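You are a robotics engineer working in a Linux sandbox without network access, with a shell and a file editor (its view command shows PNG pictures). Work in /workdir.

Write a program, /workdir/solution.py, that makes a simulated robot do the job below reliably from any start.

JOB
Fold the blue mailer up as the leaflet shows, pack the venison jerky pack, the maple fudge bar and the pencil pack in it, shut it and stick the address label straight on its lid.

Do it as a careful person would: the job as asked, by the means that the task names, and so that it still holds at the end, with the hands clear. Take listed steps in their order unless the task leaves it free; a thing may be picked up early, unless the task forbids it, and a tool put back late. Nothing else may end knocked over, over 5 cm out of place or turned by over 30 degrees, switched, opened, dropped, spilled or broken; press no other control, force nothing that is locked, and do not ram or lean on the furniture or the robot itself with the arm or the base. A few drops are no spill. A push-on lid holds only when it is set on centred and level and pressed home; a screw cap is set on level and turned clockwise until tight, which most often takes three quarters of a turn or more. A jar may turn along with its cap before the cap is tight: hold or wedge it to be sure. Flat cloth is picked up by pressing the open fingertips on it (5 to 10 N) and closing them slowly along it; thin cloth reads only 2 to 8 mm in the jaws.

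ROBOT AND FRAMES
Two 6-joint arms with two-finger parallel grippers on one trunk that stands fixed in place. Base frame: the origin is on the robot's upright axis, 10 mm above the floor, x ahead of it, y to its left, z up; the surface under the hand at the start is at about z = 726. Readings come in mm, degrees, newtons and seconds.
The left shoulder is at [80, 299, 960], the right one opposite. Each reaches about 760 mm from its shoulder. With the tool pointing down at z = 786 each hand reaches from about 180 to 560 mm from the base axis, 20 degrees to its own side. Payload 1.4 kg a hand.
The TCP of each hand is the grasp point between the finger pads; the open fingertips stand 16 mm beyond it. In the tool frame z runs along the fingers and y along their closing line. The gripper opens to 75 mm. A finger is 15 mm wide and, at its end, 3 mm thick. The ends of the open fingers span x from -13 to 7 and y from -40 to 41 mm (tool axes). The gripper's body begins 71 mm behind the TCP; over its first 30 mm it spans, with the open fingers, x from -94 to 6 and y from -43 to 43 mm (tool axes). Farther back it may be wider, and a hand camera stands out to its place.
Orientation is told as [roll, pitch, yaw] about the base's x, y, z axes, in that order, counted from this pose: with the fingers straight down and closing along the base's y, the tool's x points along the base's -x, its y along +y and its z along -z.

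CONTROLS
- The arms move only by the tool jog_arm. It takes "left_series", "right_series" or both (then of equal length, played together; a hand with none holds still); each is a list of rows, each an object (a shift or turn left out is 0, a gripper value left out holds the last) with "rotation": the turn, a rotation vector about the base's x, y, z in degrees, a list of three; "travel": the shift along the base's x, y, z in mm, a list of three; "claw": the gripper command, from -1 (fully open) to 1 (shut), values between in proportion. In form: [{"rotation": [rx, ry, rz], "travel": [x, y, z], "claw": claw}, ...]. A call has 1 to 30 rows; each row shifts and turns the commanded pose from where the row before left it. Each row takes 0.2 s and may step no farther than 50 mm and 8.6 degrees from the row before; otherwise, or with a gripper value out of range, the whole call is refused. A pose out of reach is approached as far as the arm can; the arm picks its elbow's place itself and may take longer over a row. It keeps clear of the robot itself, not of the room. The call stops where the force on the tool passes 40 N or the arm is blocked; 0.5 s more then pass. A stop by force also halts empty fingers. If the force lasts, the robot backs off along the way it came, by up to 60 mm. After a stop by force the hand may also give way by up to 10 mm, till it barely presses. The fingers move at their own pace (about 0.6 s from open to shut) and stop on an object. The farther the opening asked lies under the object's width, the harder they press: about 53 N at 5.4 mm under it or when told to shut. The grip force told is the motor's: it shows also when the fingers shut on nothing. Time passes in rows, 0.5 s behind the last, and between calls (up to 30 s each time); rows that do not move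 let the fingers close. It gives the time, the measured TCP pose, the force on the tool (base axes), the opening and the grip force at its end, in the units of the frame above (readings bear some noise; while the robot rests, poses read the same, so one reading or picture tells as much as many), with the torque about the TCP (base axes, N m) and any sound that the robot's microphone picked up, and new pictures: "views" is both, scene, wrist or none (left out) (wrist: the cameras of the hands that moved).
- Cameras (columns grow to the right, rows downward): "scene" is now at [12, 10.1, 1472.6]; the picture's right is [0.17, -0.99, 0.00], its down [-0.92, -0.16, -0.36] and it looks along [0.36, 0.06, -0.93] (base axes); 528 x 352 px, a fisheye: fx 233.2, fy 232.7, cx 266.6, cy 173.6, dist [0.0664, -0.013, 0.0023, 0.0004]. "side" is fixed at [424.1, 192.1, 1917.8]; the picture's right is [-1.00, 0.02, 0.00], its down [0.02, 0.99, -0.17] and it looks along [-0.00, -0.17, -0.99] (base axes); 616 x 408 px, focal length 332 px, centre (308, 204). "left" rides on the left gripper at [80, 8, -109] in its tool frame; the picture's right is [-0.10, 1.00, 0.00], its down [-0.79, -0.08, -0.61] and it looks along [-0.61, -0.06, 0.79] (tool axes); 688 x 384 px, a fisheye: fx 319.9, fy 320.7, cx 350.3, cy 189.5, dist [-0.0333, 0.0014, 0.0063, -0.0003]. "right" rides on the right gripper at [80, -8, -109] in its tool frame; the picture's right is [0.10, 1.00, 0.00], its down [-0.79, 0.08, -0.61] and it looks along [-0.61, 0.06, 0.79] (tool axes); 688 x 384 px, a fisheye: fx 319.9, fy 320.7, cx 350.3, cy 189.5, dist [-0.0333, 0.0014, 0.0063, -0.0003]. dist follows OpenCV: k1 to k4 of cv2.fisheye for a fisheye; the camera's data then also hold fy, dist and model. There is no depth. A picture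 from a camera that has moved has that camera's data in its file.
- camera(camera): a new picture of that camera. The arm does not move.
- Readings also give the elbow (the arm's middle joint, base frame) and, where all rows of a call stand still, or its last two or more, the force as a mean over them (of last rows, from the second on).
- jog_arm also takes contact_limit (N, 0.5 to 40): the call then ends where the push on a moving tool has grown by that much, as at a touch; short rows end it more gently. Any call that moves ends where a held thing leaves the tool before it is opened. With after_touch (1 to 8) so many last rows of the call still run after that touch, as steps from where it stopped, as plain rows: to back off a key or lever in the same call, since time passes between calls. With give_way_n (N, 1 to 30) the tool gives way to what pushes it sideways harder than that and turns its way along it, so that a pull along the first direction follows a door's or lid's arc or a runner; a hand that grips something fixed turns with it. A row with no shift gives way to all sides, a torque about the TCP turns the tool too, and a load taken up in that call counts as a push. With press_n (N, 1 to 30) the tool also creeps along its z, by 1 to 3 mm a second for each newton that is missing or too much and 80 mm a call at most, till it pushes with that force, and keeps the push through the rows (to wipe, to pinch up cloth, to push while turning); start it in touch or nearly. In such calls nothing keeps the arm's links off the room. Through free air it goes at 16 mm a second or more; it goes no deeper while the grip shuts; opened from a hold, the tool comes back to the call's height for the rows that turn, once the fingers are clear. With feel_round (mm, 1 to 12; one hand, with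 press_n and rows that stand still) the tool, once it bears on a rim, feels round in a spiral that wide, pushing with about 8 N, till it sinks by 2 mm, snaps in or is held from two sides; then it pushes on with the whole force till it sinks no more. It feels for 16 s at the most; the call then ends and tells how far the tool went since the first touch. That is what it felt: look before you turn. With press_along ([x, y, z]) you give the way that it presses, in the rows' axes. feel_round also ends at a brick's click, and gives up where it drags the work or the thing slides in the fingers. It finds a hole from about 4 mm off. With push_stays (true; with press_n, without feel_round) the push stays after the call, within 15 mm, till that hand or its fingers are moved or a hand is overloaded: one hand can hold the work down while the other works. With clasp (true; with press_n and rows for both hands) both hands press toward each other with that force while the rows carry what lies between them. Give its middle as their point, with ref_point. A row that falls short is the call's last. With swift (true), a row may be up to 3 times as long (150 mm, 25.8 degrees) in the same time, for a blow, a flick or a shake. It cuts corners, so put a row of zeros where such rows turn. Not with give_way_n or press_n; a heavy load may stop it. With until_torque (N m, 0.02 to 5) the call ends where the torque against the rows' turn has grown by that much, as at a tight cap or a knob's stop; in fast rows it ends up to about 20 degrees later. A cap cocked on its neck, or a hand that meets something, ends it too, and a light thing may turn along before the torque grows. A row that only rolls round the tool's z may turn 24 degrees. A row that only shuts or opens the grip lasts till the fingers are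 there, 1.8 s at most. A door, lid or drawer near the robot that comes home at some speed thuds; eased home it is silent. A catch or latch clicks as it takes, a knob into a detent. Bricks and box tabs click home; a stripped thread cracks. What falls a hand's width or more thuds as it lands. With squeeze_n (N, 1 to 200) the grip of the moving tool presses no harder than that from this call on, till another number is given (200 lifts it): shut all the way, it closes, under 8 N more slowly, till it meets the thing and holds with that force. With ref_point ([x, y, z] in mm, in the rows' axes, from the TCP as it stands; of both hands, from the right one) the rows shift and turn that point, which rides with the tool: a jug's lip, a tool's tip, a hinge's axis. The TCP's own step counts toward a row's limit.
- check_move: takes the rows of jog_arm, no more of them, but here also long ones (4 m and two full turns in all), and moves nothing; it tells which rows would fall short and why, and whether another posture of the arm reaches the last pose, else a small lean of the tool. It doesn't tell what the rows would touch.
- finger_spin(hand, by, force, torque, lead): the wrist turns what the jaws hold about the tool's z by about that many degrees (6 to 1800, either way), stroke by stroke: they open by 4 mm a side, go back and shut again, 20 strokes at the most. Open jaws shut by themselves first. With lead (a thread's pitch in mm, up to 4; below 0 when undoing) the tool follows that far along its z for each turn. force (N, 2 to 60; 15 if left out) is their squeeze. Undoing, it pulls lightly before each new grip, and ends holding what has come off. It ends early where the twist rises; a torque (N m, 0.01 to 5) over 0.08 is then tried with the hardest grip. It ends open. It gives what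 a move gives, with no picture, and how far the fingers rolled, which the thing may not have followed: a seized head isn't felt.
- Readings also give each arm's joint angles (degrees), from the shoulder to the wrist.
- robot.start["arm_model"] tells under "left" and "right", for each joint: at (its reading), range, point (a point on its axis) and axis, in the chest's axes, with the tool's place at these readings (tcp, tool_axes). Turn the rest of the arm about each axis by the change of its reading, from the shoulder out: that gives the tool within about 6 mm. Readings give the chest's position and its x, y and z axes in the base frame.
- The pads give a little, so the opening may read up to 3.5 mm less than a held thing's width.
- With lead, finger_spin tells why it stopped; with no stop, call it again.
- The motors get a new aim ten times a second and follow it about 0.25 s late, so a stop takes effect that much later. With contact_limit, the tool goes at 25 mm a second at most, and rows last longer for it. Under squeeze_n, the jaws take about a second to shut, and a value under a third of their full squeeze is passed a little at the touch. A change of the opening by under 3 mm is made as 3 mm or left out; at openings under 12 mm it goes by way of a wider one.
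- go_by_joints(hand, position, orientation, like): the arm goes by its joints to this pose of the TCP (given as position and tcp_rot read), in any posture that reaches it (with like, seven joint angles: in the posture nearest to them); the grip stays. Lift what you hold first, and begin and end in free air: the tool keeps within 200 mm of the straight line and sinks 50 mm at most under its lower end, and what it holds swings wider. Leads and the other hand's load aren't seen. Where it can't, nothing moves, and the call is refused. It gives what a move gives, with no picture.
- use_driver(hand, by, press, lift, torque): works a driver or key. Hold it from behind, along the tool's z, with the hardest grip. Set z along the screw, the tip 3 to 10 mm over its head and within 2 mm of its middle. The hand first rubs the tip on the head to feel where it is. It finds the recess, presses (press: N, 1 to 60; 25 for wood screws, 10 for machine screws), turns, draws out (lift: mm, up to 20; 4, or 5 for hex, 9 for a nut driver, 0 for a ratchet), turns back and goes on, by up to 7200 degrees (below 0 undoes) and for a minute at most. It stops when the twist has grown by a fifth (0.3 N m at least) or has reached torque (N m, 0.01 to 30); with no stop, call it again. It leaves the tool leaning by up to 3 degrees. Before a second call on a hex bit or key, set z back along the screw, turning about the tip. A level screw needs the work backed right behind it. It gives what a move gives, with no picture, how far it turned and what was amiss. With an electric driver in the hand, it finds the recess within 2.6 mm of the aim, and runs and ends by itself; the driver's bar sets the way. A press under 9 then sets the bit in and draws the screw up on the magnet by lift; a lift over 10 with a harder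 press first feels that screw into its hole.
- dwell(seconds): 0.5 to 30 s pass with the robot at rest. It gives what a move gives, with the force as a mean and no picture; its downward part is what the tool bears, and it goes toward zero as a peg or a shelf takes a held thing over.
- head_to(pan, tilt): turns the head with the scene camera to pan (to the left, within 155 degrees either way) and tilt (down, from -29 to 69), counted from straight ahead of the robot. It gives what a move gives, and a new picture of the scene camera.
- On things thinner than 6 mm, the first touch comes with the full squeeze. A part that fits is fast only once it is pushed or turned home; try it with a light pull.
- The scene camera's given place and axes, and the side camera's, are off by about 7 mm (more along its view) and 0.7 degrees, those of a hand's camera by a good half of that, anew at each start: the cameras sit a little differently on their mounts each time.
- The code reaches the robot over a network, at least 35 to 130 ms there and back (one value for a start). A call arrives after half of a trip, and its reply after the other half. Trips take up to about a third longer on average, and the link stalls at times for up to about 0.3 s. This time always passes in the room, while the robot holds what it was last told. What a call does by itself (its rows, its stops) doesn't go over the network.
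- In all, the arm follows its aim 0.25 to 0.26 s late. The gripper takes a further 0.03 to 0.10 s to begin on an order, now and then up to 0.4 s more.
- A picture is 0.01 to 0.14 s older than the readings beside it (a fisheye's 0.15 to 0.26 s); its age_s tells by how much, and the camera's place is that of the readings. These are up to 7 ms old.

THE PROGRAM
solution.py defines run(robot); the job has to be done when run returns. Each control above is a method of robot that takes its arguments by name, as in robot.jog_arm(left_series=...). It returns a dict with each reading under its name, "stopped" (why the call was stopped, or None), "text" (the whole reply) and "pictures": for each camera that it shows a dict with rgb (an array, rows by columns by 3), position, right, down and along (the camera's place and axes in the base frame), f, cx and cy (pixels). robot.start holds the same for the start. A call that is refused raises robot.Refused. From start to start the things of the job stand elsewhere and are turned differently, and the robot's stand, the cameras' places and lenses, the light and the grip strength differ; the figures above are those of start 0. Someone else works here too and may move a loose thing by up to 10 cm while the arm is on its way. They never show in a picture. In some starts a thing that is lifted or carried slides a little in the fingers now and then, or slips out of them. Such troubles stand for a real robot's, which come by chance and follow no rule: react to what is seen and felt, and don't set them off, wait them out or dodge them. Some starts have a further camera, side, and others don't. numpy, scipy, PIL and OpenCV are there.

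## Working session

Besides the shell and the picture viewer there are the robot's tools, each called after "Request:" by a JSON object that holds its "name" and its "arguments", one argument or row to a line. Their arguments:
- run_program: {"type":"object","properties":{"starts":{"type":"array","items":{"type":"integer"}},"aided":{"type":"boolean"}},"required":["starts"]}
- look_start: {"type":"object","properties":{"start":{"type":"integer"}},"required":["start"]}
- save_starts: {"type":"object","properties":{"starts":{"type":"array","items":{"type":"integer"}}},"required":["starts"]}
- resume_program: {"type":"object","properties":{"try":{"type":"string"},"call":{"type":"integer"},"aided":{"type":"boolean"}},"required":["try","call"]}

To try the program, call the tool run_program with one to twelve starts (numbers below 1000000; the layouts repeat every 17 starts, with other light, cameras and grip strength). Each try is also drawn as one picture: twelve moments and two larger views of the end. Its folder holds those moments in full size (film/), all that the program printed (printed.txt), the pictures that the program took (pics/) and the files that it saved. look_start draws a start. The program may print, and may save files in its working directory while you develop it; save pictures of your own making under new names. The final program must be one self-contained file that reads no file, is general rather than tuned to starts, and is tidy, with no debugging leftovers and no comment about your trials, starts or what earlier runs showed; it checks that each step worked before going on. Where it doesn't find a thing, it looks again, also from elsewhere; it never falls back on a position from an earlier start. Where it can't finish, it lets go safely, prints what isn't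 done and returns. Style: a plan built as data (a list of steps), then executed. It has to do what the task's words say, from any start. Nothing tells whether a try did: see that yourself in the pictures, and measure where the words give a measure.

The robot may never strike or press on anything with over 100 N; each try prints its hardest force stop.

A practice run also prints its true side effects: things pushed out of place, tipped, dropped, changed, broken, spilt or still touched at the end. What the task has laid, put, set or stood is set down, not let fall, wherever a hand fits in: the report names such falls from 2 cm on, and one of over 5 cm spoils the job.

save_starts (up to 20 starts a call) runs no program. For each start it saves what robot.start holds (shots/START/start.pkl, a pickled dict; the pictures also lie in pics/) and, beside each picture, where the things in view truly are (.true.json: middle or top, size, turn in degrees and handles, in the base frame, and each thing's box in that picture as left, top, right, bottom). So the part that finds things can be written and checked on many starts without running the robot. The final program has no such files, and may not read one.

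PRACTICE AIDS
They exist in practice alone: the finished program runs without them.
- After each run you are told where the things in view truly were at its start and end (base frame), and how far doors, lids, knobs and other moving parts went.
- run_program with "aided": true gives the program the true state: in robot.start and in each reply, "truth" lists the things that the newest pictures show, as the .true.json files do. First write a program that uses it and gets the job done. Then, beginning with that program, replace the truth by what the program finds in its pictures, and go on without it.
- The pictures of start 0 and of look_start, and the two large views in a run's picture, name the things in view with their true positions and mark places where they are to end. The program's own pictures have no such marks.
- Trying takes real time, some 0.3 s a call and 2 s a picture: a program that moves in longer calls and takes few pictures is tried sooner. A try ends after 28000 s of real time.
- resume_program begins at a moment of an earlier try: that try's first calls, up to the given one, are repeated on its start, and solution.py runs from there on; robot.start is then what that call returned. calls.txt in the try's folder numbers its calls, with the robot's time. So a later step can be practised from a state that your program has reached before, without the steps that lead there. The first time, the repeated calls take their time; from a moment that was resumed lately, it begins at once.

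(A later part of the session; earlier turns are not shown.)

View /workdir/v/a.png

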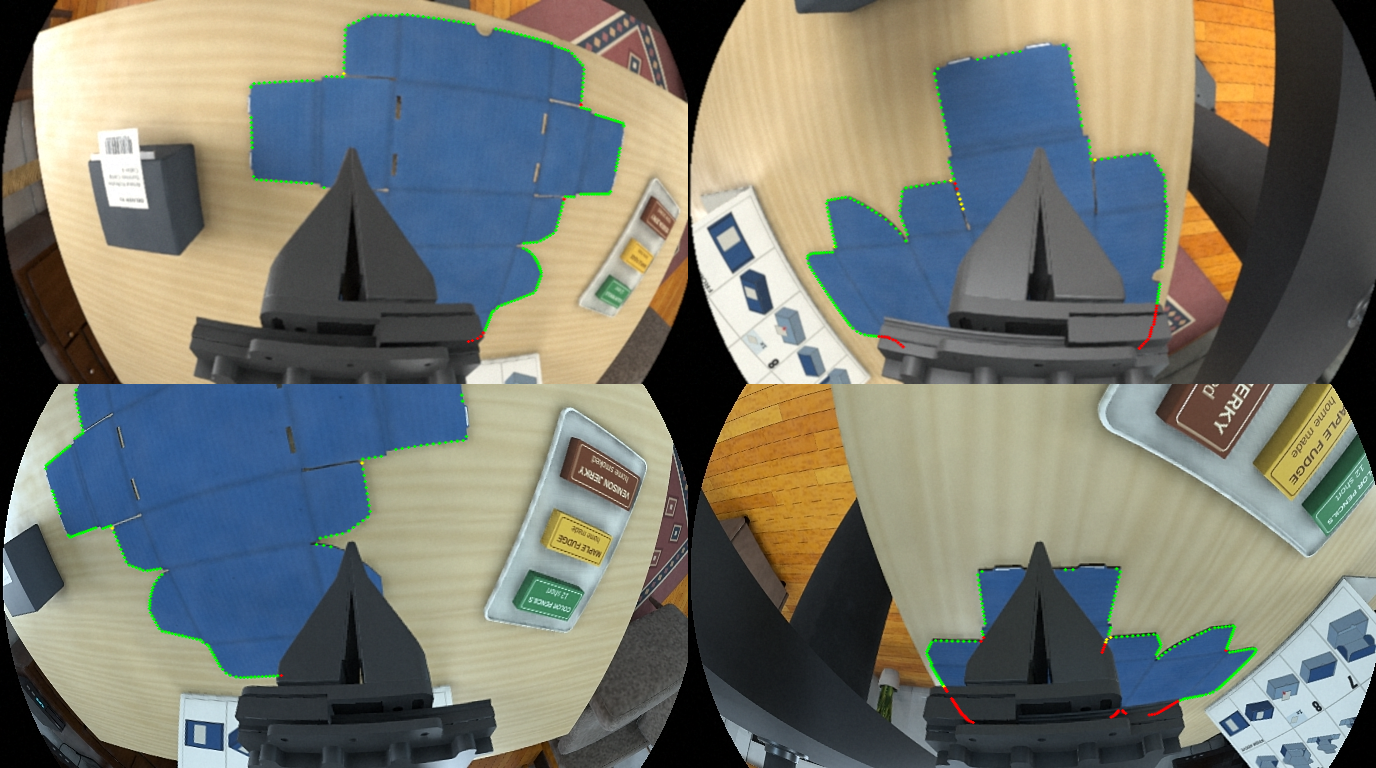

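```bash
cd /workdir; ls; ls src exp
```

```text
__pycache__
cal.pkl
dry.py
exp
fit0.py
fit1.py
fit2.py
fit3.py
fitc.py
fitc0.py
fitk.py
hand.py
kin.py
lay.py
mk.sh
mont.py
pics
reach.py
res.sh
runs
shots
show.py
solution.py
src
start0
t0.py
t1.py
tq.py
v
vis0.py
zoom.py
exp:
cal11.py
cal16.py
cal3.py
e1.py
e2.py
e3.py
e4.py
e5.py
e5_old.py
e6.py
e7.py
lib0.py
lib1.py
state.py

src:
a_geom.py
b_see.py
```

```bash
cd /workdir; cat src/a_geom.py
```

```text
"""Fold the blue mailer, pack it, shut it and stick the address label on its lid.

Lengths are in mm, angles in degrees, forces in N.  Work on the mailer is written
in its own frame: u to the right, v toward the lid, z up from the table.
"""
import itertools
from collections import namedtuple

import cv2
import numpy as np
from scipy.ndimage import map_coordinates
from scipy.optimize import minimize
from scipy.spatial.transform import Rotation

LEFT, HEAD, RIGHT = -1, 0, 1
SIDES = (LEFT, RIGHT)
NAME = {LEFT: "left", HEAD: "scene", RIGHT: "right"}
RAD = np.pi / 180


class Trouble(Exception):
    """A step did not have the effect that it should."""


# ---------------------------------------------------------------- geometry

def rot_x(a):
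    c, s = np.cos(a * RAD), np.sin(a * RAD)
    return np.array([[1, 0, 0], [0, c, -s], [0, s, c]])


def rot_y(a):
    c, s = np.cos(a * RAD), np.sin(a * RAD)
    return np.array([[c, 0, s], [0, 1, 0], [-s, 0, c]])


def rot_z(a):
    c, s = np.cos(a * RAD), np.sin(a * RAD)
    return np.array([[c, -s, 0], [s, c, 0], [0, 0, 1]])


def from_rotvec(vector):
    return cv2.Rodrigues(np.asarray(vector, float) * RAD)[0]


def to_rotvec(matrix):
    return Rotation.from_matrix(matrix).as_rotvec(degrees=True)


def norm(vectors):
    return np.linalg.norm(vectors, axis=-1)


def unit(vectors):
    return vectors / (norm(vectors)[..., None] + 1e-9)


def wrap(angle, period=360):
    return (angle + period / 2) % period - period / 2


def turns(axes, points):
    """Twists (6 x n) of turning by one degree about each axis through its point."""
    axes = np.atleast_2d(axes)
    return RAD * np.hstack([axes, np.cross(points, axes)]).T


def shifts(axes):
    """Twists (6 x n) of shifting by one mm along each axis."""
    return np.hstack([np.zeros_like(axes), axes]).T


class Frame:
    """An upright frame: its origin in the base frame and its turn about z."""

    def __init__(self, origin, yaw):
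        self.origin, self.yaw, self.axes = np.array(origin, float), yaw, rot_z(yaw)

    def to_base(self, points):
        return self.origin + np.asarray(points, float) @ self.axes.T

    def to_local(self, points):
        return (points - self.origin) @ self.axes


# ---------------------------------------------------------------- the arms

TOOL_DOWN = np.diag([-1.0, 1, -1])
TIP = np.array([0, 0, 16.0])
WRIST = np.array([-44, 0, -166.3])
JOINT_RANGE = np.array([[-148, 173], [-88, 118], [20, 175], [-88, 88], [2, 178], [-118, 118]])
SERVO_STIFFNESS = np.array([380, 380, 380, 21, 20, 18.0])  # N m / rad
LINK_MASS = np.array([1.4, 1.0, 0.47, 0.4, 0.7])
Posture = namedtuple("Posture", "tcp rot points axes")


def shoulder(side):
    return np.array([60.0, -300 * side, 960])


def forward(side, q):
    trunk = rot_z(side * q[0])
    upper = trunk @ rot_y(q[1])
    fore = upper @ rot_y(q[2] - 90)
    wrist = fore @ rot_y(q[3] - 90)
    hand = wrist @ rot_x(side * (90 - q[4]))
    rot = hand @ rot_z(-side * q[5]) @ TOOL_DOWN
    points = np.cumsum([shoulder(side), 20 * trunk[:, 0], 264 * upper[:, 2],
                        fore @ [245, 0, 60], -74 * wrist[:, 2], np.zeros(3)], axis=0)
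    axes = np.array([side * trunk[:, 2], *[trunk[:, 1]] * 3, -side * wrist[:, 0], -side * hand[:, 2]])
    return Posture(points[5] - rot @ WRIST, rot, points, axes)


def inverse(side, tcp, rot):
    """Joint angles for a tool pose, and how many degrees they stay inside their ranges."""
    wrist = tcp + rot @ WRIST - shoulder(side)
    azimuth = np.arctan2(wrist[1], wrist[0]) / RAD
    m = rot_z(-azimuth) @ rot @ TOOL_DOWN
    pitch = np.arctan2(m[0, 2], m[2, 2])
    out = np.hypot(wrist[0], wrist[1]) - 20 + 74 * np.sin(pitch)
    up = wrist[2] + 74 * np.cos(pitch)
    upper, fore = 264, np.hypot(245, 60)
    cosine = (out ** 2 + up ** 2 - upper ** 2 - fore ** 2) / (2 * upper * fore)
    bend = np.arccos(np.clip(cosine, -1, 1))
    lift = np.arctan2(out, up) - np.arctan2(fore * np.sin(bend), upper + fore * np.cos(bend))
    elbow = bend + np.arctan2(60, 245)
    q = np.array([side * azimuth, lift / RAD, elbow / RAD, (pitch - lift - elbow) / RAD + 180,
                  90 + side * np.arcsin(np.clip(m[1, 2], -1, 1)) / RAD,
                  -side * np.arctan2(m[1, 0], m[1, 1]) / RAD])
    margin = min((q - JOINT_RANGE[:, 0]).min(), (JOINT_RANGE[:, 1] - q).min())
    return q, margin - 100 * max(0, cosine - 1)


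def push_torques(posture, point, force):
    return np.cross(posture.axes, point - posture.points) @ force / 1000


def joint_loads(posture, force):
    """Torques on the joints from the arm's weight and from pushing with the fingertips."""
    p = posture.points
    centres = np.vstack([(p[1:4] + p[2:5]) / 2, p[5] + np.outer([35, 85], posture.rot[:, 2])])
    loads = -push_torques(posture, posture.tcp, force)
    for j in range(1, 6):
        lever = LINK_MASS[j - 1:] @ (centres[j - 1:] - p[j])
        loads[j] += 9.81e-3 * (lever[0] * posture.axes[j, 1] - lever[1] * posture.axes[j, 0])
    return loads


def hand_balls(opening):
    """Balls (x, y, z, radius) in the tool frame that together cover the hand."""
    balls = [(82, 0, -125, 24), (45, 0, -125, 14), (20, 0, -125, 14), (-44, 0, -135, 44), (-44, 0, -175, 50)]
    for y in SIDES:
        for rise in (5, 18, 32, 47, 62, 77):
            half = np.interp(rise, [0, 16, 41, 86], [1, 2, 5.5, 12.5])
            balls += [(x, y * (opening / 2 + half), 16 - rise, 7 + half / 2)
                      for x in np.linspace(-1, -rise, 1 + rise // 15)]
        balls += [(x, y * reach, -90, 20) for x in (-12, -44, -76) for reach in (15, max(25, opening / 2 + 8))]
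    return np.array(balls)


def arm_balls(posture, opening):
    balls = hand_balls(opening)
    balls[:, :3] = posture.tcp + balls[:, :3] @ posture.rot.T
    p = posture.points
    links = np.vstack([np.linspace(p[j], p[j + 1], 7) for j in (1, 2, 3)])
    return np.vstack([balls, np.c_[links, np.full(len(links), 52)]])


def hold_rot(turn=0.0, front=0.0, right=0.0):
    """Tool axes in a work frame: the camera looks from the front at no turn, and
    the wrist leans to the front and to the right by the given angles."""
    return rot_x(front) @ rot_y(right) @ rot_z(turn + 90) @ TOOL_DOWN


# ---------------------------------------------------------------- the mailer

CARD = 2.4
Panel = namedtuple("Panel", "parent pivot axis outline cut")


def mailer_panels():
    """The blank's panels.  An outline runs anticlockwise; 'c' marks its cut edges."""
    def across(*half):
        return [*half, *[(-u, v) for u, v in reversed(half)]]

    middle = {
        "base": (None, (0, 0), (0, 0), across((98.2, -59), (98.2, 59)), "...."),
        "front": ("base", (0, -59), (-1, 0), across((96, -131.5), (96, -59)), "...c"),
        "back": ("base", (0, 59), (1, 0), across((96, 59), (96, 132)), "...."),
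        "lid": ("back", (0, 132), (1, 0), across((88, 132), (88, 246.5)), "...."),
        "tuck": ("lid", (0, 246.5), (1, 0), across((82.3, 246.5), (82.3, 291), (77.5, 305), (63, 311.7)), "ccccccc."),
    }
    paired = {
        "front ear": ("front", 95, [(95, -129.4), (124, -128.3), (150, -114), (150, -60.4), (95, -60.4)], "cccc."),
        "back ear": ("back", 95, [(95, 60.4), (150, 60.4), (150, 114), (124, 128.3), (95, 129.4)], "cccc."),
        "wing": ("lid", 87, [(87, 134), (97, 136), (110, 141.5), (122, 149.5), (138, 166), (151, 184),
                             (151, 218), (87, 239.7)], "ccccccc."),
        "outer": ("base", 98.2, [(98.2, -60.4), (171.2, -60.4), (171.2, 60.4), (98.2, 60.4)], "c.c."),
        "ridge": ("outer", 171.2, [(171.2, -60.4), (178, -56), (178, 56), (171.2, 60.4)], "c.c."),
        "inner": ("ridge", 178, [(178, -56), (248.3, -53.5), (248.3, 53.5), (178, 56)], "ccc."),
    }
    panels = {name: Panel(parent, np.array([*pivot, 0.0]), np.array([*axis, 0.0]), np.array(outline), cut)
              for name, (parent, pivot, axis, outline, cut) in middle.items()}
    for side, (name, (parent, u, outline, cut)) in itertools.product(SIDES, paired.items()):
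        if side == LEFT:
            outline, cut = [(-a, b) for a, b in reversed(outline)], cut[-2::-1] + cut[-1]
        panels[name, side] = Panel((parent, side) if parent in paired else parent, np.array([side * u, 0.0, 0]),
                                   np.array([0.0, -side, 0]), np.array(outline), cut)
    return panels


PANELS = mailer_panels()
PARTS = list(PANELS)


def edge_samples():
    """Points along all panel edges: panel number, place, outward normal, whether cut."""
    rows = []
    for number, (name, panel) in enumerate(PANELS.items()):
        for a, b, kind in zip(panel.outline, np.roll(panel.outline, -1, axis=0), panel.cut):
            length, (du, dv) = norm(b - a), unit(b - a)
            for s in np.linspace(3.5, length - 3.5, int(length / 5.5)) if length > 10 else ():
                u, v = a + s * np.array([du, dv])
                notch = name == "front" and abs(u) < 13
                tab = abs(u) > 247 and 19 < abs(v) < 45
                if not (notch or tab):
                    rows.append((number, u, v, 0, dv, -du, 0, kind == "c"))
    rows = np.array(rows)
    return rows[:, 0].astype(int), rows[:, 1:4], rows[:, 4:7], rows[:, 7] > 0


EDGE_PANEL, EDGE_POINT, EDGE_NORMAL, EDGE_CUT = edge_samples()


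def panel_poses(frame, angles):
    """For each panel the turn and shift that take the flat blank's points to the base frame."""
    rots, offsets = [frame.axes], [frame.origin + [0, 0, CARD / 2]]
    for name, angle in zip(PARTS[1:], angles):
        panel = PANELS[name]
        parent = PARTS.index(panel.parent)
        fold = from_rotvec(panel.axis * angle)
        rots.append(rots[parent] @ fold)
        offsets.append(offsets[parent] + rots[parent] @ (panel.pivot - fold @ panel.pivot))
    return np.array(rots), np.array(offsets)


def card_depth(eye, rays, rots, offsets):
    """How far each ray goes till it meets a panel; infinite where it meets none."""
    depth = np.full(len(rays), np.inf)
    for panel, rot, offset in zip(PANELS.values(), rots, offsets):
        start, way = (eye - offset) @ rot, rays @ rot
        along = -start[2] / (way[:, 2] + 1e-12)
        hit = start[:2] + along[:, None] * way[:, :2]
        sides = np.roll(panel.outline, -1, axis=0) - panel.outline
        outward = sides[:, ::-1] * [1, -1]
        inside = (hit @ outward.T <= (panel.outline * outward).sum(1)).all(1) & (along > 0)
        depth = np.where(inside, np.minimum(depth, along), depth)
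    return depth
```

```bash
cd /workdir; cat src/b_see.py; cat t0.py t1.py
```

```text
# ---------------------------------------------------------------- pictures

class View:
    """One picture, with the camera's place as far as it is known."""

    def __init__(self, side, picture, joints, loads, balls):
        self.side, self.picture, self.joints, self.loads, self.balls = side, picture, joints, loads, balls
        self.rgb = cv2.GaussianBlur(picture["rgb"].astype(np.float32), (0, 0), 0.6)
        red, blue = self.rgb[..., 0], self.rgb[..., 2]
        self.contrast = blue - red
        self.blueness = self.contrast / (blue + red + 20)
        self.focal = np.array([picture["f"], picture.get("fy", picture["f"])])
        self.centre = np.array([picture["cx"], picture["cy"]])
        self.lens = np.r_[picture["dist"][::-1], 1]
        self.wobble = np.zeros(6)
        self.eye, self.axes = given_pose(picture)

    def project(self, points):
        local = (points - self.eye) @ self.axes
        radius = norm(local[..., :2]) + 1e-9
        angle = np.minimum(np.arctan2(radius, local[..., 2]), 1.6)
        return self.centre + self.focal * local[..., :2] * (angle * np.polyval(self.lens, angle ** 2) / radius)[..., None]

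    def rays(self, pixels):
        flat = (pixels - self.centre) / self.focal
        table = np.linspace(0, 1.6, 200)
        angle = np.interp(norm(flat), table * np.polyval(self.lens, table ** 2), table)[..., None]
        return np.concatenate([unit(flat) * np.sin(angle), np.cos(angle)], axis=-1) @ self.axes.T

    def on_level(self, pixels, z):
        rays = self.rays(pixels)
        return self.eye + rays * (z - self.eye[2]) / np.minimum(rays[..., 2:], -1e-3)

    def sample(self, image, pixels):
        return map_coordinates(image, [pixels[..., 1], pixels[..., 0]], order=1, mode="nearest")

    def shows(self, points):
        """Whether the points are in the picture with no part of the arms before or behind them."""
        pixels = self.project(points)
        framed = ((pixels > 5) & (pixels < np.array(self.contrast.shape[::-1]) - 6)).all(-1)
        centres = self.balls[:, :3] - self.eye
        distance, radius = norm(centres), self.balls[:, 3]
        far = distance > radius + 30
        cones = np.sqrt(1 - (radius[far] / distance[far]) ** 2)
        return framed & (unit(points - self.eye) @ unit(centres[far]).T < cones).all(-1)

    def card_mask(self):
        return self.blueness > 0.17

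    def outline_mask(self, rots, offsets):
        mask = np.zeros(self.contrast.shape, np.uint8)
        for panel, rot, offset in zip(PANELS.values(), rots, offsets):
            corners = self.project(offset + panel.outline @ rot[:, :2].T)
            cv2.fillPoly(mask, [np.int32(corners * 16)], 1, shift=4)
        return mask > 0

    def match_edges(self, rots, offsets, reach):
        """Look up to `reach` pixels across each visible card edge for where the blue ends.

        Returns the samples' numbers, their places, the pixels gained per mm of their
        shift, and the pixels to the edge found (NaN where there is none).
        """
        rot = rots[EDGE_PANEL]
        middle = offsets[EDGE_PANEL] + np.einsum("nij,nj->ni", rot, EDGE_POINT)
        outward = np.einsum("nij,nj->ni", rot, EDGE_NORMAL)
        sight = unit(middle - self.eye)
        facing = -(sight * rot[:, :, 2]).sum(1)
        across = unit(np.cross(sight, np.cross(rot[:, :, 2], outward))) * np.sign(facing)[:, None]
        face = rot[:, :, 2] * np.sign(facing)[:, None]
        points = middle + CARD / 2 * np.where(EDGE_CUT[:, None], face, across)
        pixels = self.project(points)
        slope = np.stack([self.project(points + step) - pixels for step in np.eye(3)], axis=-1)
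        along = np.einsum("nij,nj->ni", slope, np.cross(rot[:, :, 2], outward))
        normal = unit(along[:, ::-1] * [1, -1])
        normal *= np.sign(np.einsum("ni,nij,nj->n", normal, slope, across))[:, None]
        gain = np.einsum("ni,nij->nj", normal, slope)
        scale = norm(gain)

        def depth_at(pixels_out):
            return card_depth(self.eye, unit(middle + across * (pixels_out / scale)[:, None] - self.eye), rots, offsets)

        rim = -CARD * scale * (face * across).sum(1) * EDGE_CUT
        free = np.isinf(depth_at(0.5 * scale)) & np.isinf(depth_at(CARD * scale + 2))
        on_card = ~free & (rim > 0.9) & (depth_at(0 * scale) > norm(middle - self.eye) - 4)
        backed = np.isfinite(depth_at(-np.maximum(rim, 0) / 2 - 3))
        index = np.flatnonzero((free | on_card) & backed & self.shows(points))

        steps = np.arange(-reach - 3, reach + 3.1, 0.5)
        line = pixels[index, None] + steps[:, None] * normal[index, None]
        blueness = self.sample(self.blueness, line)
        fall = -np.gradient(self.sample(self.contrast, line), axis=1)
        before, peak, after = fall[:, 5:-7], fall[:, 6:-6], fall[:, 7:-5]
        inner, outer = blueness[:, 1:-11], np.minimum(blueness[:, 8:-4], blueness[:, 10:-2])
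        limit = np.where(free[index, None], 0.3 * inner, inner - 0.12)
        valid = (inner > 0.17) & (outer < limit) & (peak > 1.5) & (peak >= before) & (peak > after)
        places = steps[6:-6] + 0.25 * (before - after) / np.minimum(before - 2 * peak + after, -1e-3)
        places += np.where(free, 0, np.hypot(rim / 2, 0.9) - rim / 2)[index, None]
        best = np.where(valid, abs(places), np.inf).argmin(1)
        found = np.where(valid.any(1), places[np.arange(len(index)), best], np.nan)
        return index, points[index], gain[index], found


def given_pose(picture):
    axes = Rotation.from_matrix(np.array([picture["right"], picture["down"], picture["along"]]).T)
    return np.array(picture["position"], float), axes.as_matrix()


# ---------------------------------------------------------------- what is where

class Belief:
    """A Kalman filter over the errors of arms and cameras and the state of the mailer.

    Each camera has 25 entries: for six joints an offset, a bend per N m and a play,
    then the shift and turn of its mount and the bias of its edges.  They are followed
    by the mailer's x, y, z and yaw and by the angles of its creases.
    """
    POSE = 75
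    CREASES = POSE + 4
    SIZE = CREASES + len(PARTS) - 1
    WOBBLE = np.array([0.7, 0.7, 0.7, 0.15, 0.15, 0.15])

    def __init__(self, mounts):
        self.mounts = mounts
        hand = np.r_[np.zeros(6), 0, 0.05, 0.08, 0.5, 0, 0, 0, 0, 0, 0.11, 0.05, 0, np.zeros(7)]
        hand_doubt = np.r_[1, 1, 1, 2, 2, 4, 0.001, 0.03, 0.04, 0.2, 0.2, 0.2, 0.001, 0.001, 0.001, 0.1, 0.1, 0.1,
                           3, 3, 6, 0.5, 0.5, 0.5, 0.2]
        head_doubt = np.r_[np.ones(18), 6, 6, 12, 0.7, 0.7, 0.7, 0.2]
        self.mean = np.r_[hand, np.zeros(25), hand, 360, 0, 735, -90, np.zeros(len(PARTS) - 1)]
        self.cov = np.diag(np.r_[hand_doubt, head_doubt, hand_doubt, 30, 30, 30, 5, np.full(len(PARTS) - 1, 0.05)] ** 2)

    @property
    def frame(self):
        return Frame(self.mean[self.POSE:self.POSE + 3], self.mean[self.POSE + 3])

    @property
    def table(self):
        return self.mean[self.POSE + 2]

    def slot(self, part):
        return self.CREASES + PARTS.index(part) - 1

    def angle(self, part):
        return self.mean[self.slot(part)]

    def poses(self):
        return panel_poses(self.frame, self.mean[self.CREASES:])

    def assume(self, slot, value, doubt):
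        self.mean[slot] = value
        self.cov[slot, :] = self.cov[:, slot] = 0
        self.cov[slot, slot] = doubt ** 2

    def expect(self, part, angle, doubt):
        self.assume(self.slot(part), angle, doubt)

    def expect_at(self, frame, doubt=8.0):
        for k, value, scale in ((0, frame.origin[0], 1), (1, frame.origin[1], 1), (3, frame.yaw, 0.4)):
            self.assume(self.POSE + k, value, doubt * scale)

    def errors(self, side):
        return self.mean[25 * (side + 1):25 * (side + 2)]

    def joint_error(self, side, loads):
        return load_terms(loads) @ self.errors(side)[:18]

    def place(self, view):
        """Put the view's camera where it is believed to be; returns its twist per entry."""
        own, twists = self.errors(view.side), np.zeros((6, 25))
        if view.side == HEAD:
            eye, axes = given_pose(view.picture)
        else:
            arm = forward(view.side, view.joints + self.joint_error(view.side, view.loads))
            eye, axes = arm.tcp + arm.rot @ self.mounts[view.side][0], arm.rot @ self.mounts[view.side][1]
            twists[:, :18] = turns(arm.axes, arm.points) @ load_terms(view.loads)
        mount = own[18:24] + view.wobble
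        view.eye, view.axes = eye + axes @ mount[:3], axes @ from_rotvec(mount[3:])
        twists[:, 18:24] = np.hstack([shifts(axes.T), turns(axes.T, view.eye)])
        return twists

    def panel_twists(self, rots, offsets):
        twists = np.zeros((len(PARTS), 6, self.SIZE - self.POSE))
        twists[0, :, :4] = np.hstack([shifts(np.eye(3)), turns([0, 0, 1.0], offsets[0])])
        for k, panel in enumerate(PANELS.values()):
            if panel.parent:
                twists[k] = twists[PARTS.index(panel.parent)]
                twists[k, :, 3 + k] = turns(rots[k] @ panel.axis, offsets[k] + rots[k] @ panel.pivot)[:, 0]
        return twists

    def update(self, views, reach=16.0):
        """Fit the state to the card's edges in the views; returns the share of edges that fit."""
        prior = np.r_[self.mean, np.zeros(6 * len(views))]
        firmness = np.diag(np.r_[np.zeros(self.SIZE), np.concatenate(
            [(self.WOBBLE * (0.1 if view.side == HEAD else 1)) ** -2 for view in views])])
        firmness[:self.SIZE, :self.SIZE] = np.linalg.inv(self.cov)
        state = prior.copy()
        for pixels in np.r_[reach, np.geomspace(reach, 2.5, int(2.5 * np.log(reach / 2.5)) + 2), 2.5]:
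            rots, offsets = self.poses()
            panel_twists = self.panel_twists(rots, offsets)
            normal, pull = firmness.copy(), firmness @ (prior - state)
            fits = []
            for number, view in enumerate(views):
                camera_twists = self.place(view)
                index, points, gain, found = view.match_edges(
                    rots, offsets, max(2, pixels / 3) if view.side == HEAD else pixels)
                miss = found - self.errors(view.side)[24]
                noise = np.hypot(0.4, 0.5 * norm(gain))
                fits.append(abs(miss) < 2.5 * noise)
                wrench = np.hstack([np.cross(points, gain), gain])
                first = 25 * (view.side + 1)
                slopes = np.zeros((len(index), len(state)))
                slopes[:, first:first + 25] = -wrench @ camera_twists
                slopes[:, first + 24] = 1
                slopes[:, self.POSE:self.SIZE] = np.einsum("ni,nij->nj", wrench, panel_twists[EDGE_PANEL[index]])
                slopes[:, self.SIZE + 6 * number:][:, :6] = slopes[:, first + 18:first + 24]
                spread = np.maximum(noise, pixels / (12 if view.side == HEAD else 4))
                weight = np.nan_to_num(0.3 / (spread ** 2 + miss ** 2 / 2))
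                normal += slopes.T @ (slopes * weight[:, None])
                pull += slopes.T @ (weight * np.nan_to_num(miss))
            state += np.linalg.solve(normal, pull)
            self.mean = state[:self.SIZE].copy()
            for view, wobble in zip(views, state[self.SIZE:].reshape(-1, 6)):
                view.wobble = wobble.copy()
        self.cov = np.linalg.inv(normal)[:self.SIZE, :self.SIZE]
        for view in views:
            self.place(view)
        fits = np.concatenate(fits)
        return fits.sum() / max(len(fits), 30)


def load_terms(loads):
    return np.hstack([np.eye(6), np.diag(loads), np.diag(np.tanh(loads / 0.05))])


def read_pose(reply, side):
    rot = Rotation.from_euler("xyz", reply[NAME[side] + "_tcp_rot"], degrees=True).as_matrix() @ TOOL_DOWN
    return np.array(reply[NAME[side] + "_position"], float), rot

import pickle,glob,time,sys
exec(open('/workdir/src/a_geom.py').read()+open('/workdir/src/b_see.py').read())
np.set_printoptions(precision=2,suppress=True,linewidth=200)
def mounts(S):
    out={}
    for s in SIDES:
        p,R=read_pose(S,s); e,A=given_pose(S['pictures'][NAME[s]]); out[s]=((e-p)@R,R.T@A)
    return out
def views(B,d,F={}):
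    q={s:inverse(s,*read_pose(d,s))[0] for s in SIDES}; ld={s:joint_loads(forward(s,q[s]),F.get(s,np.zeros(3))) for s in SIDES}
    balls=np.vstack([arm_balls(forward(s,q[s]+B.joint_error(s,ld[s])),d[NAME[s]+'_grip_width']) for s in SIDES])
    return [View(s,d['pictures'][n],q.get(s),ld.get(s),balls) for s,n in NAME.items() if n in d['pictures']]
def draw(B,v,sc=1):
    im=cv2.resize(np.ascontiguousarray(v.picture['rgb'][:,:,::-1]),None,fx=sc,fy=sc,interpolation=cv2.INTER_CUBIC)
    i,P,g,f=v.match_edges(*B.poses(),3)
    for q,x in zip(v.project(P),f): cv2.circle(im,tuple(np.int32(((q+.5)*sc-.5)*16)),16,(0,0,255) if np.isnan(x) else (0,255,0) if abs(x)<1.2 else (0,255,255),-1,cv2.LINE_AA,4)
    return im
def mont(ims,cols,sc=1):
    H=max(i.shape[0] for i in ims);W=max(i.shape[1] for i in ims); M=np.zeros((-(-len(ims)//cols)*H,cols*W,3),np.uint8)
    for k,im in enumerate(ims): M[k//cols*H:k//cols*H+im.shape[0],k%cols*W:k%cols*W+im.shape[1]]=im
    cv2.imwrite('/workdir/v/a.png',cv2.resize(M,None,fx=sc,fy=sc,interpolation=cv2.INTER_AREA))
from t0 import *
from fit0 import truepose
e=[]
for f in glob.glob('runs/0[345]*/s*.pkl')[::3]:
    d=pickle.load(open(f,'rb'))
    for s in SIDES:
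        q=np.array(d[NAME[s]+'_joint angles'])[[0,1,3,4,5,6]]; p,R=read_pose(d,s); a=forward(s,q); q2,m=inverse(s,p,R); b=forward(s,q2)
        e.append(np.r_[p-a.tcp,to_rotvec(R@a.rot.T),abs(q2-q).max(),norm(b.tcp-p)])
np.set_printoptions(precision=2)
print(np.mean(e,0),np.abs(e).max(0))
for st in (11,16,3):
    S=pickle.load(open(f'shots/{st}/start.pkl','rb')); B=Belief(mounts(S))
    D=[pickle.load(open(f,'rb')) for f in sorted(glob.glob(f'runs/006_start{st}/s*_cal.pkl'))]
    c,yaw=truepose({t['name']:t for d in D for t in d['truth']}); B.expect_at(Frame(c+[5,-5,0],yaw+1),20)
    ims=[]; sh=[]; t=time.time()
    for d in D:
        V=views(B,d); sh.append(B.update(V,40)); ims.append(draw(B,V[0]))
    print(st,time.time()-t,np.array(sh)); print(B.mean[75:79],c,yaw,np.sqrt(np.diag(B.cov))[75:79]); print(B.errors(-1),'\n',B.errors(1))
    pickle.dump((B.mounts,B.mean,B.cov),open(f'v/b{st}.pkl','wb'))
    if st==11: mont(ims[::7],2)
```

```bash
cd /workdir; cat exp/lib1.py; cat res.sh mk.sh
```

```text
import numpy as np, json, pickle
from scipy.spatial.transform import Rotation as Rot
np.set_printoptions(precision=1,suppress=True,linewidth=200)
R0=np.diag([-1.,1,-1])
def rpy2R(rpy): return Rot.from_euler('xyz',rpy,degrees=True).as_matrix()@R0
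def R2rpy(R): return Rot.from_matrix(R@R0).as_euler('xyz',degrees=True)
def rod(a,t):
    K=np.array([[0,-a[2],a[1]],[a[2],0,-a[0]],[-a[1],a[0],0]])
    return np.eye(3)+np.sin(t)*K+(1-np.cos(t))*K@K
def RX(a): return rod([1,0,0],np.radians(a))
def RY(a): return rod([0,1,0],np.radians(a))
def RZ(a): return rod([0,0,1],np.radians(a))
def rv(R): return Rot.from_matrix(R).as_rotvec(degrees=True)
def log(*a):
    with open('log.txt','a') as f: print(*a,file=f)
class Arm:
    J=[0,1,3,4,5,6]
    def __init__(s,m,chest):
        s.at=np.array(m['at'])[s.J]; s.rng=np.array(m['range'])[s.J]; s.pt=np.array(m['point'])[s.J]+chest
        s.ax=np.array(m['axis'])[s.J]; s.ax/=np.linalg.norm(s.ax,axis=1)[:,None]
        s.tcp=np.array(m['tcp'])+chest; s.R=Rot.from_matrix(np.array(m['tool_axes']).T).as_matrix(); s.off=np.zeros(6)
    def fk(s,q,full=False):
        R=np.eye(3); t=np.zeros(3); P=[];A=[]
        for i in range(6):
            P.append(R@s.pt[i]+t);A.append(R@s.ax[i])
            Ri=rod(s.ax[i],np.radians(q[i]-s.at[i]))
            t=t+R@(s.pt[i]-Ri@s.pt[i]); R=R@Ri
        if full: return R@s.tcp+t,R@s.R,np.array(P),np.array(A)
        return R@s.tcp+t,R@s.R
    def ik(s,p,R,q0=None,it=60):
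        q=np.array(q0 if q0 is not None else [0,35,95,45,90,0],float)
        for k in range(it):
            pp,RR,P,A=s.fk(q,True)
            e=np.r_[p-pp,200*Rot.from_matrix(R@RR.T).as_rotvec()]
            if np.abs(e).max()<0.03: break
            Jm=np.vstack([np.cross(A,pp-P).T,200*A.T])
            dq=np.degrees(np.linalg.solve(Jm.T@Jm+25*np.eye(6),Jm.T@e))
            q=q+dq*min(1,25/np.abs(dq).max())
        m=np.minimum(q-s.rng[:,0],s.rng[:,1]-q).min()
        if np.abs(e).max()>0.5: m=-99
        return q,m
    def dq(s,q,F=np.zeros(3)):
        p,R,P,Ax=s.fk(q,True)
        cm=[(P[1]+P[2])/2,(P[2]+P[3])/2,(P[3]+P[4])/2,P[5],P[5]+R[:,2]*50]; m=[1.4,1.0,0.47,0.4,0.7]
        t=-np.cross(Ax,p-P)@F/1000
        for j in range(1,6):
            for k in range(j-1,5): t[j]+=np.cross(cm[k]-P[j],[0,0,-9.81e-3*m[k]])@Ax[j]
        return s.off+t*[0,0.05,0.08,0.5,0,0]+np.tanh(t/0.05)*[0,0,0,0.11,0.05,0]
def O(turn=0,lean=0,toward=0):
    """tool orientation in mailer frame: camera toward -v at turn 0; hand (wrist) leans by lean toward azimuth (0=+u,90=+v)"""
    return RZ(toward)@RY(lean)@RZ(-toward)@RZ(turn+90)@R0
TIP=np.array([0,0,16.])
HS=('left','right')
KJ=np.array([380,380,380,21,20,18.])
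class Stop(Exception): pass
def run(robot):
    try: main(Dev(robot))
    except Stop: pass
class Dev:
    def __init__(s,robot):
        s.until=UNTIL.split() if robot.start['t']>0 else []; s.robot=robot; s.r=robot.start; s.n=0; s.T={}; s.k=0
        s.A={h:Arm(CAL['model'][h],np.array(CAL['chest'])) for h in HS}
        for h in HS: s.A[h].off=np.array(CAL[h][:6])
        s.c=np.array(CAL['c']); s.M=RZ(CAL['yaw'])
        s.F={h:np.zeros(3) for h in HS}; s.clean=True; s.ang={}; s.skip=(); s.trace={h:[] for h in HS}; s.cmd={}; s.goal={}; s.q={}; s.ref={h:TIP for h in HS}
        for h in HS: s.sync(h)
        if s.r['t']==0:
            for h in HS: s.cmd[h]=(s.cmd[h][0],R0)
        s.truth()
        if s.r['t']>0: s.restore(STATE)
    def frame(s,c=None,yaw=None):
        if s.until: return
        t=s.T['blue mailer']; s.c=np.r_[t['centre'][:2] if c is None else c,s.c[2]]; s.M=RZ(t['yaw'] if yaw is None else yaw)
    def read(s,h): return np.array(s.r[h+'_position']),rpy2R(s.r[h+'_tcp_rot'])
    def true(s,h):
        A=s.A[h]; q=np.array(s.r[h+'_joint angles'])[A.J]; p,R=s.read(h)
        pa,Ra=A.fk(q); pb,Rb=A.fk(q+A.dq(q,s.F[h])); return p+pb-pa,Rb@Ra.T@R
    def at(s,h):
        p,R=s.true(h); return (p+R@s.ref[h]-s.c)@s.M
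    def sync(s,h): s.F[h]=np.zeros(3); s.cmd[h]=s.read(h); s.goal[h]=s.true(h); s.q[h]=np.array(s.r[h+'_joint angles'])[Arm.J]
    def tocmd(s,h,p,R):
        A=s.A[h]; q,m=A.ik(p,R,s.q[h])
        if m<2 and getattr(s,'mn',-1)!=s.n: log('   margin',h,round(m),q); s.mn=s.n
        if m>-3: s.q[h]=q
        q=s.q[h]; pa,Ra,P,Ax=A.fk(q,True); tau=np.cross(Ax,pa+Ra@s.ref[h]-P)@s.F[h]/1000; pb,Rb=A.fk(q-A.dq(q,s.F[h])+np.degrees(tau/KJ)); return p+pb-pa,Rb@Ra.T@R
    def go(s,*steps,v=30,w=6,tag='',views=None,rest=0,**kw):
        """steps: dicts l=/r= (pos,R,claw,ref) played in step"""
        if s.until:
            if tag!=s.until[0]: return
            s.until.pop(0)
            if s.until: return
        rows={h:[] for h in HS}; used=set()
        for st in steps:
            seg={}; n=st.get('n',1)
            for h in HS:
                if h[0] not in st: continue
                used.add(h); wp=tuple(st[h[0]])+(None,)*5
                if wp[3] is not None: s.ref[h]=np.array(wp[3],float)
                p0,Ra=s.goal[h]; p0=p0+Ra@s.ref[h]
                p=p0 if wp[0] is None else s.c+s.M@np.array(wp[0],float)
                R=Ra if wp[1] is None else s.M@wp[1]; r=rv(R@Ra.T)
                n=max(n,int(max(np.linalg.norm(p-p0)/st.get('v',v),np.linalg.norm(r)/w)-1e-6)+1)
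                F=s.F[h] if wp[4] is None else s.M@np.array(wp[4],float); n=max(n,int(np.linalg.norm(F-s.F[h])/9+.99))
                seg[h]=(p0,Ra,p,r,wp[2],s.F[h],F)
            for h in HS:
                if h not in seg: rows[h]+=[{}]*n; continue
                p0,Ra,p,r,claw,Fa,Fb=seg[h]
                for i in range(1,n+1):
                    R=Rot.from_rotvec(r*i/n,degrees=True).as_matrix()@Ra; s.goal[h]=(p0+(p-p0)*i/n-R@s.ref[h],R)
                    s.F[h]=Fa+(Fb-Fa)*i/n; c=s.tocmd(h,*s.goal[h]); s.trace[h].append(s.goal[h])
                    row={'travel':(c[0]-s.cmd[h][0]).tolist(),'rotation':rv(c[1]@s.cmd[h][1].T).tolist()}; s.cmd[h]=c
                    if claw is not None and i==1: row['claw']=1-2*claw/75
                    rows[h].append(row)
        for h in used: rows[h]+=[{}]*rest
        n=max(len(rows[h]) for h in used)
        for i in range(0,n,30):
            k=dict(kw)
            if views and i+30>=n: k['views']=views
            hs=HS if 'views' in k and not kw else used
            s.r=s.robot.jog_arm(**{h+'_series':(rows[h]+[{}]*rest)[:n][i:i+30] for h in hs},**k); s.n+=1
            if s.r['stopped'] or 'out of reach' in s.r['text']: break
        s.report(tag,sorted(used))
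        if s.r['stopped'] or 'out of reach' in s.r['text']:
            s.clean=False
            if 'held thing left' in s.r['text']:
                for h in used: s.sync(h)
                return s.go(*steps[-2:],v=v,w=w,tag=tag,views=views,rest=rest,**kw)
            if not kw.get('contact_limit'): s.cam('scene','stop'); raise Stop
            for h in used: s.sync(h)
        return s.r
    def report(s,tag,hands):
        for h in hands:
            g=(s.goal[h][0]+s.goal[h][1]@s.ref[h]-s.c)@s.M
            log(s.n,'t%.0f'%s.r['t'],tag,h[0],'at',s.at(h),'err',s.at(h)-g,'F',np.array(s.r[h+'_ft_force'])@s.M,'g',s.r[h+'_grip_width'])
        ex=[l[:150] for l in s.r['text'].split('\n') if not l.startswith(('t:','left_','right_','chest','head pan','stops so')) and 'allow a turn' not in l]
        if ex: log('    !!',ex)
        t=s.truth()
        if t: log('    ',t)
        if s.r.get('pictures'):
            s.k=s.n
            pickle.dump(dict(s.r),open('s%03d_%s.pkl'%(s.k,tag),'wb'))
        with open('state.txt','a') as f: print(s.n,repr(dict(cmd={h:[x.tolist() for x in s.cmd[h]] for h in HS},goal={h:[x.tolist() for x in s.goal[h]] for h in HS},c=s.c.tolist(),M=s.M.tolist(),n=s.n,F={h:s.F[h].tolist() for h in HS},ref={h:list(map(float,s.ref[h])) for h in HS},clean=s.clean,r={k:v for k,v in s.r.items() if k[:5] in ('left_','right')})),file=f)
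    def restore(s,S):
        s.cmd={h:tuple(map(np.array,S['cmd'][h])) for h in HS}; s.goal={h:tuple(map(np.array,S['goal'][h])) for h in HS}; s.c=np.array(S['c']); s.M=np.array(S['M']); s.n=S['n']; s.F={h:np.array(S['F'][h]) for h in HS}; s.ref={h:np.array(S['ref'][h]) for h in HS}
    def truth(s):
        out=[]
        for t in s.r.get('truth') or []:
            old=s.T.get(t['name'],{}); s.T[t['name']]=t
            if 'now' in t and abs(t['now']-old.get('now',0))>0.5: out.append('%s=%.0f'%(''.join(w[0] for w in t['name'].split()[2:]),t['now']))
            if 'tilt' in t and old and any(t[k]!=old[k] for k in ('centre','yaw','tilt')): out.insert(0,'%s%s y%s t%s'%(t['name'][:6],t['centre'],t['yaw'],t['tilt']))
        return ' '.join(out)
    def ex(s,skip='',**a): s.ang.update(a); s.skip=skip.split()
    def dwell(s,t):
        if not s.until: s.robot.dwell(seconds=t); s.n+=1
    def cam(s,c='side',tag=''):
        if s.until: return
        r=s.robot.camera(camera=c); s.n+=1
        s.r={**s.r,**r}; s.r['text']=''; s.report(tag,[]); return r
def L(*a,**k): return dict(l=a,**k)
def R(*a,**k): return dict(r=a,**k)
def S(p=None,lean=None,w=None,face=None,**k):
    """both hands mirrored; lean>0 outward; face: offset of ref point outward from TCP"""
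    o=dict(k)
    for h,s in (('l',-1),('r',1)):
        o[h]=(None if p is None else [s*p[0],p[1],p[2]],None if lean is None else O(0,s*lean,0),w,None if face is None else [0,-s*face,16])
    return o

def M(*ds,**k):
    for x in ds: k.update(x)
    return k
Z0=[0,0,0]
def DN(n): return [0,0,-n]
def arc(H,e,n=(0,0,1)):
    H,e,n=map(np.array,(H,e,n))
    def P(a,r,o=0):
        a=np.radians(a); return H+e*(r*np.cos(a)+o*np.sin(a))+n*(r*np.sin(a)-o*np.cos(a))
    return P
#!/bin/bash
# res.sh RUN CALL expfile "tags to skip to"
echo "STATE=$(grep "^$2 " /workdir/runs/$1*/state.txt | tail -1 | cut -d' ' -f2-); UNTIL='$4'" > /workdir/exp/state.py
/workdir/mk.sh /workdir/exp/cal11.py /workdir/exp/state.py /workdir/exp/lib1.py $3
#!/bin/bash
cat "$@" > /workdir/solution.py; python3 -m py_compile /workdir/solution.py
```

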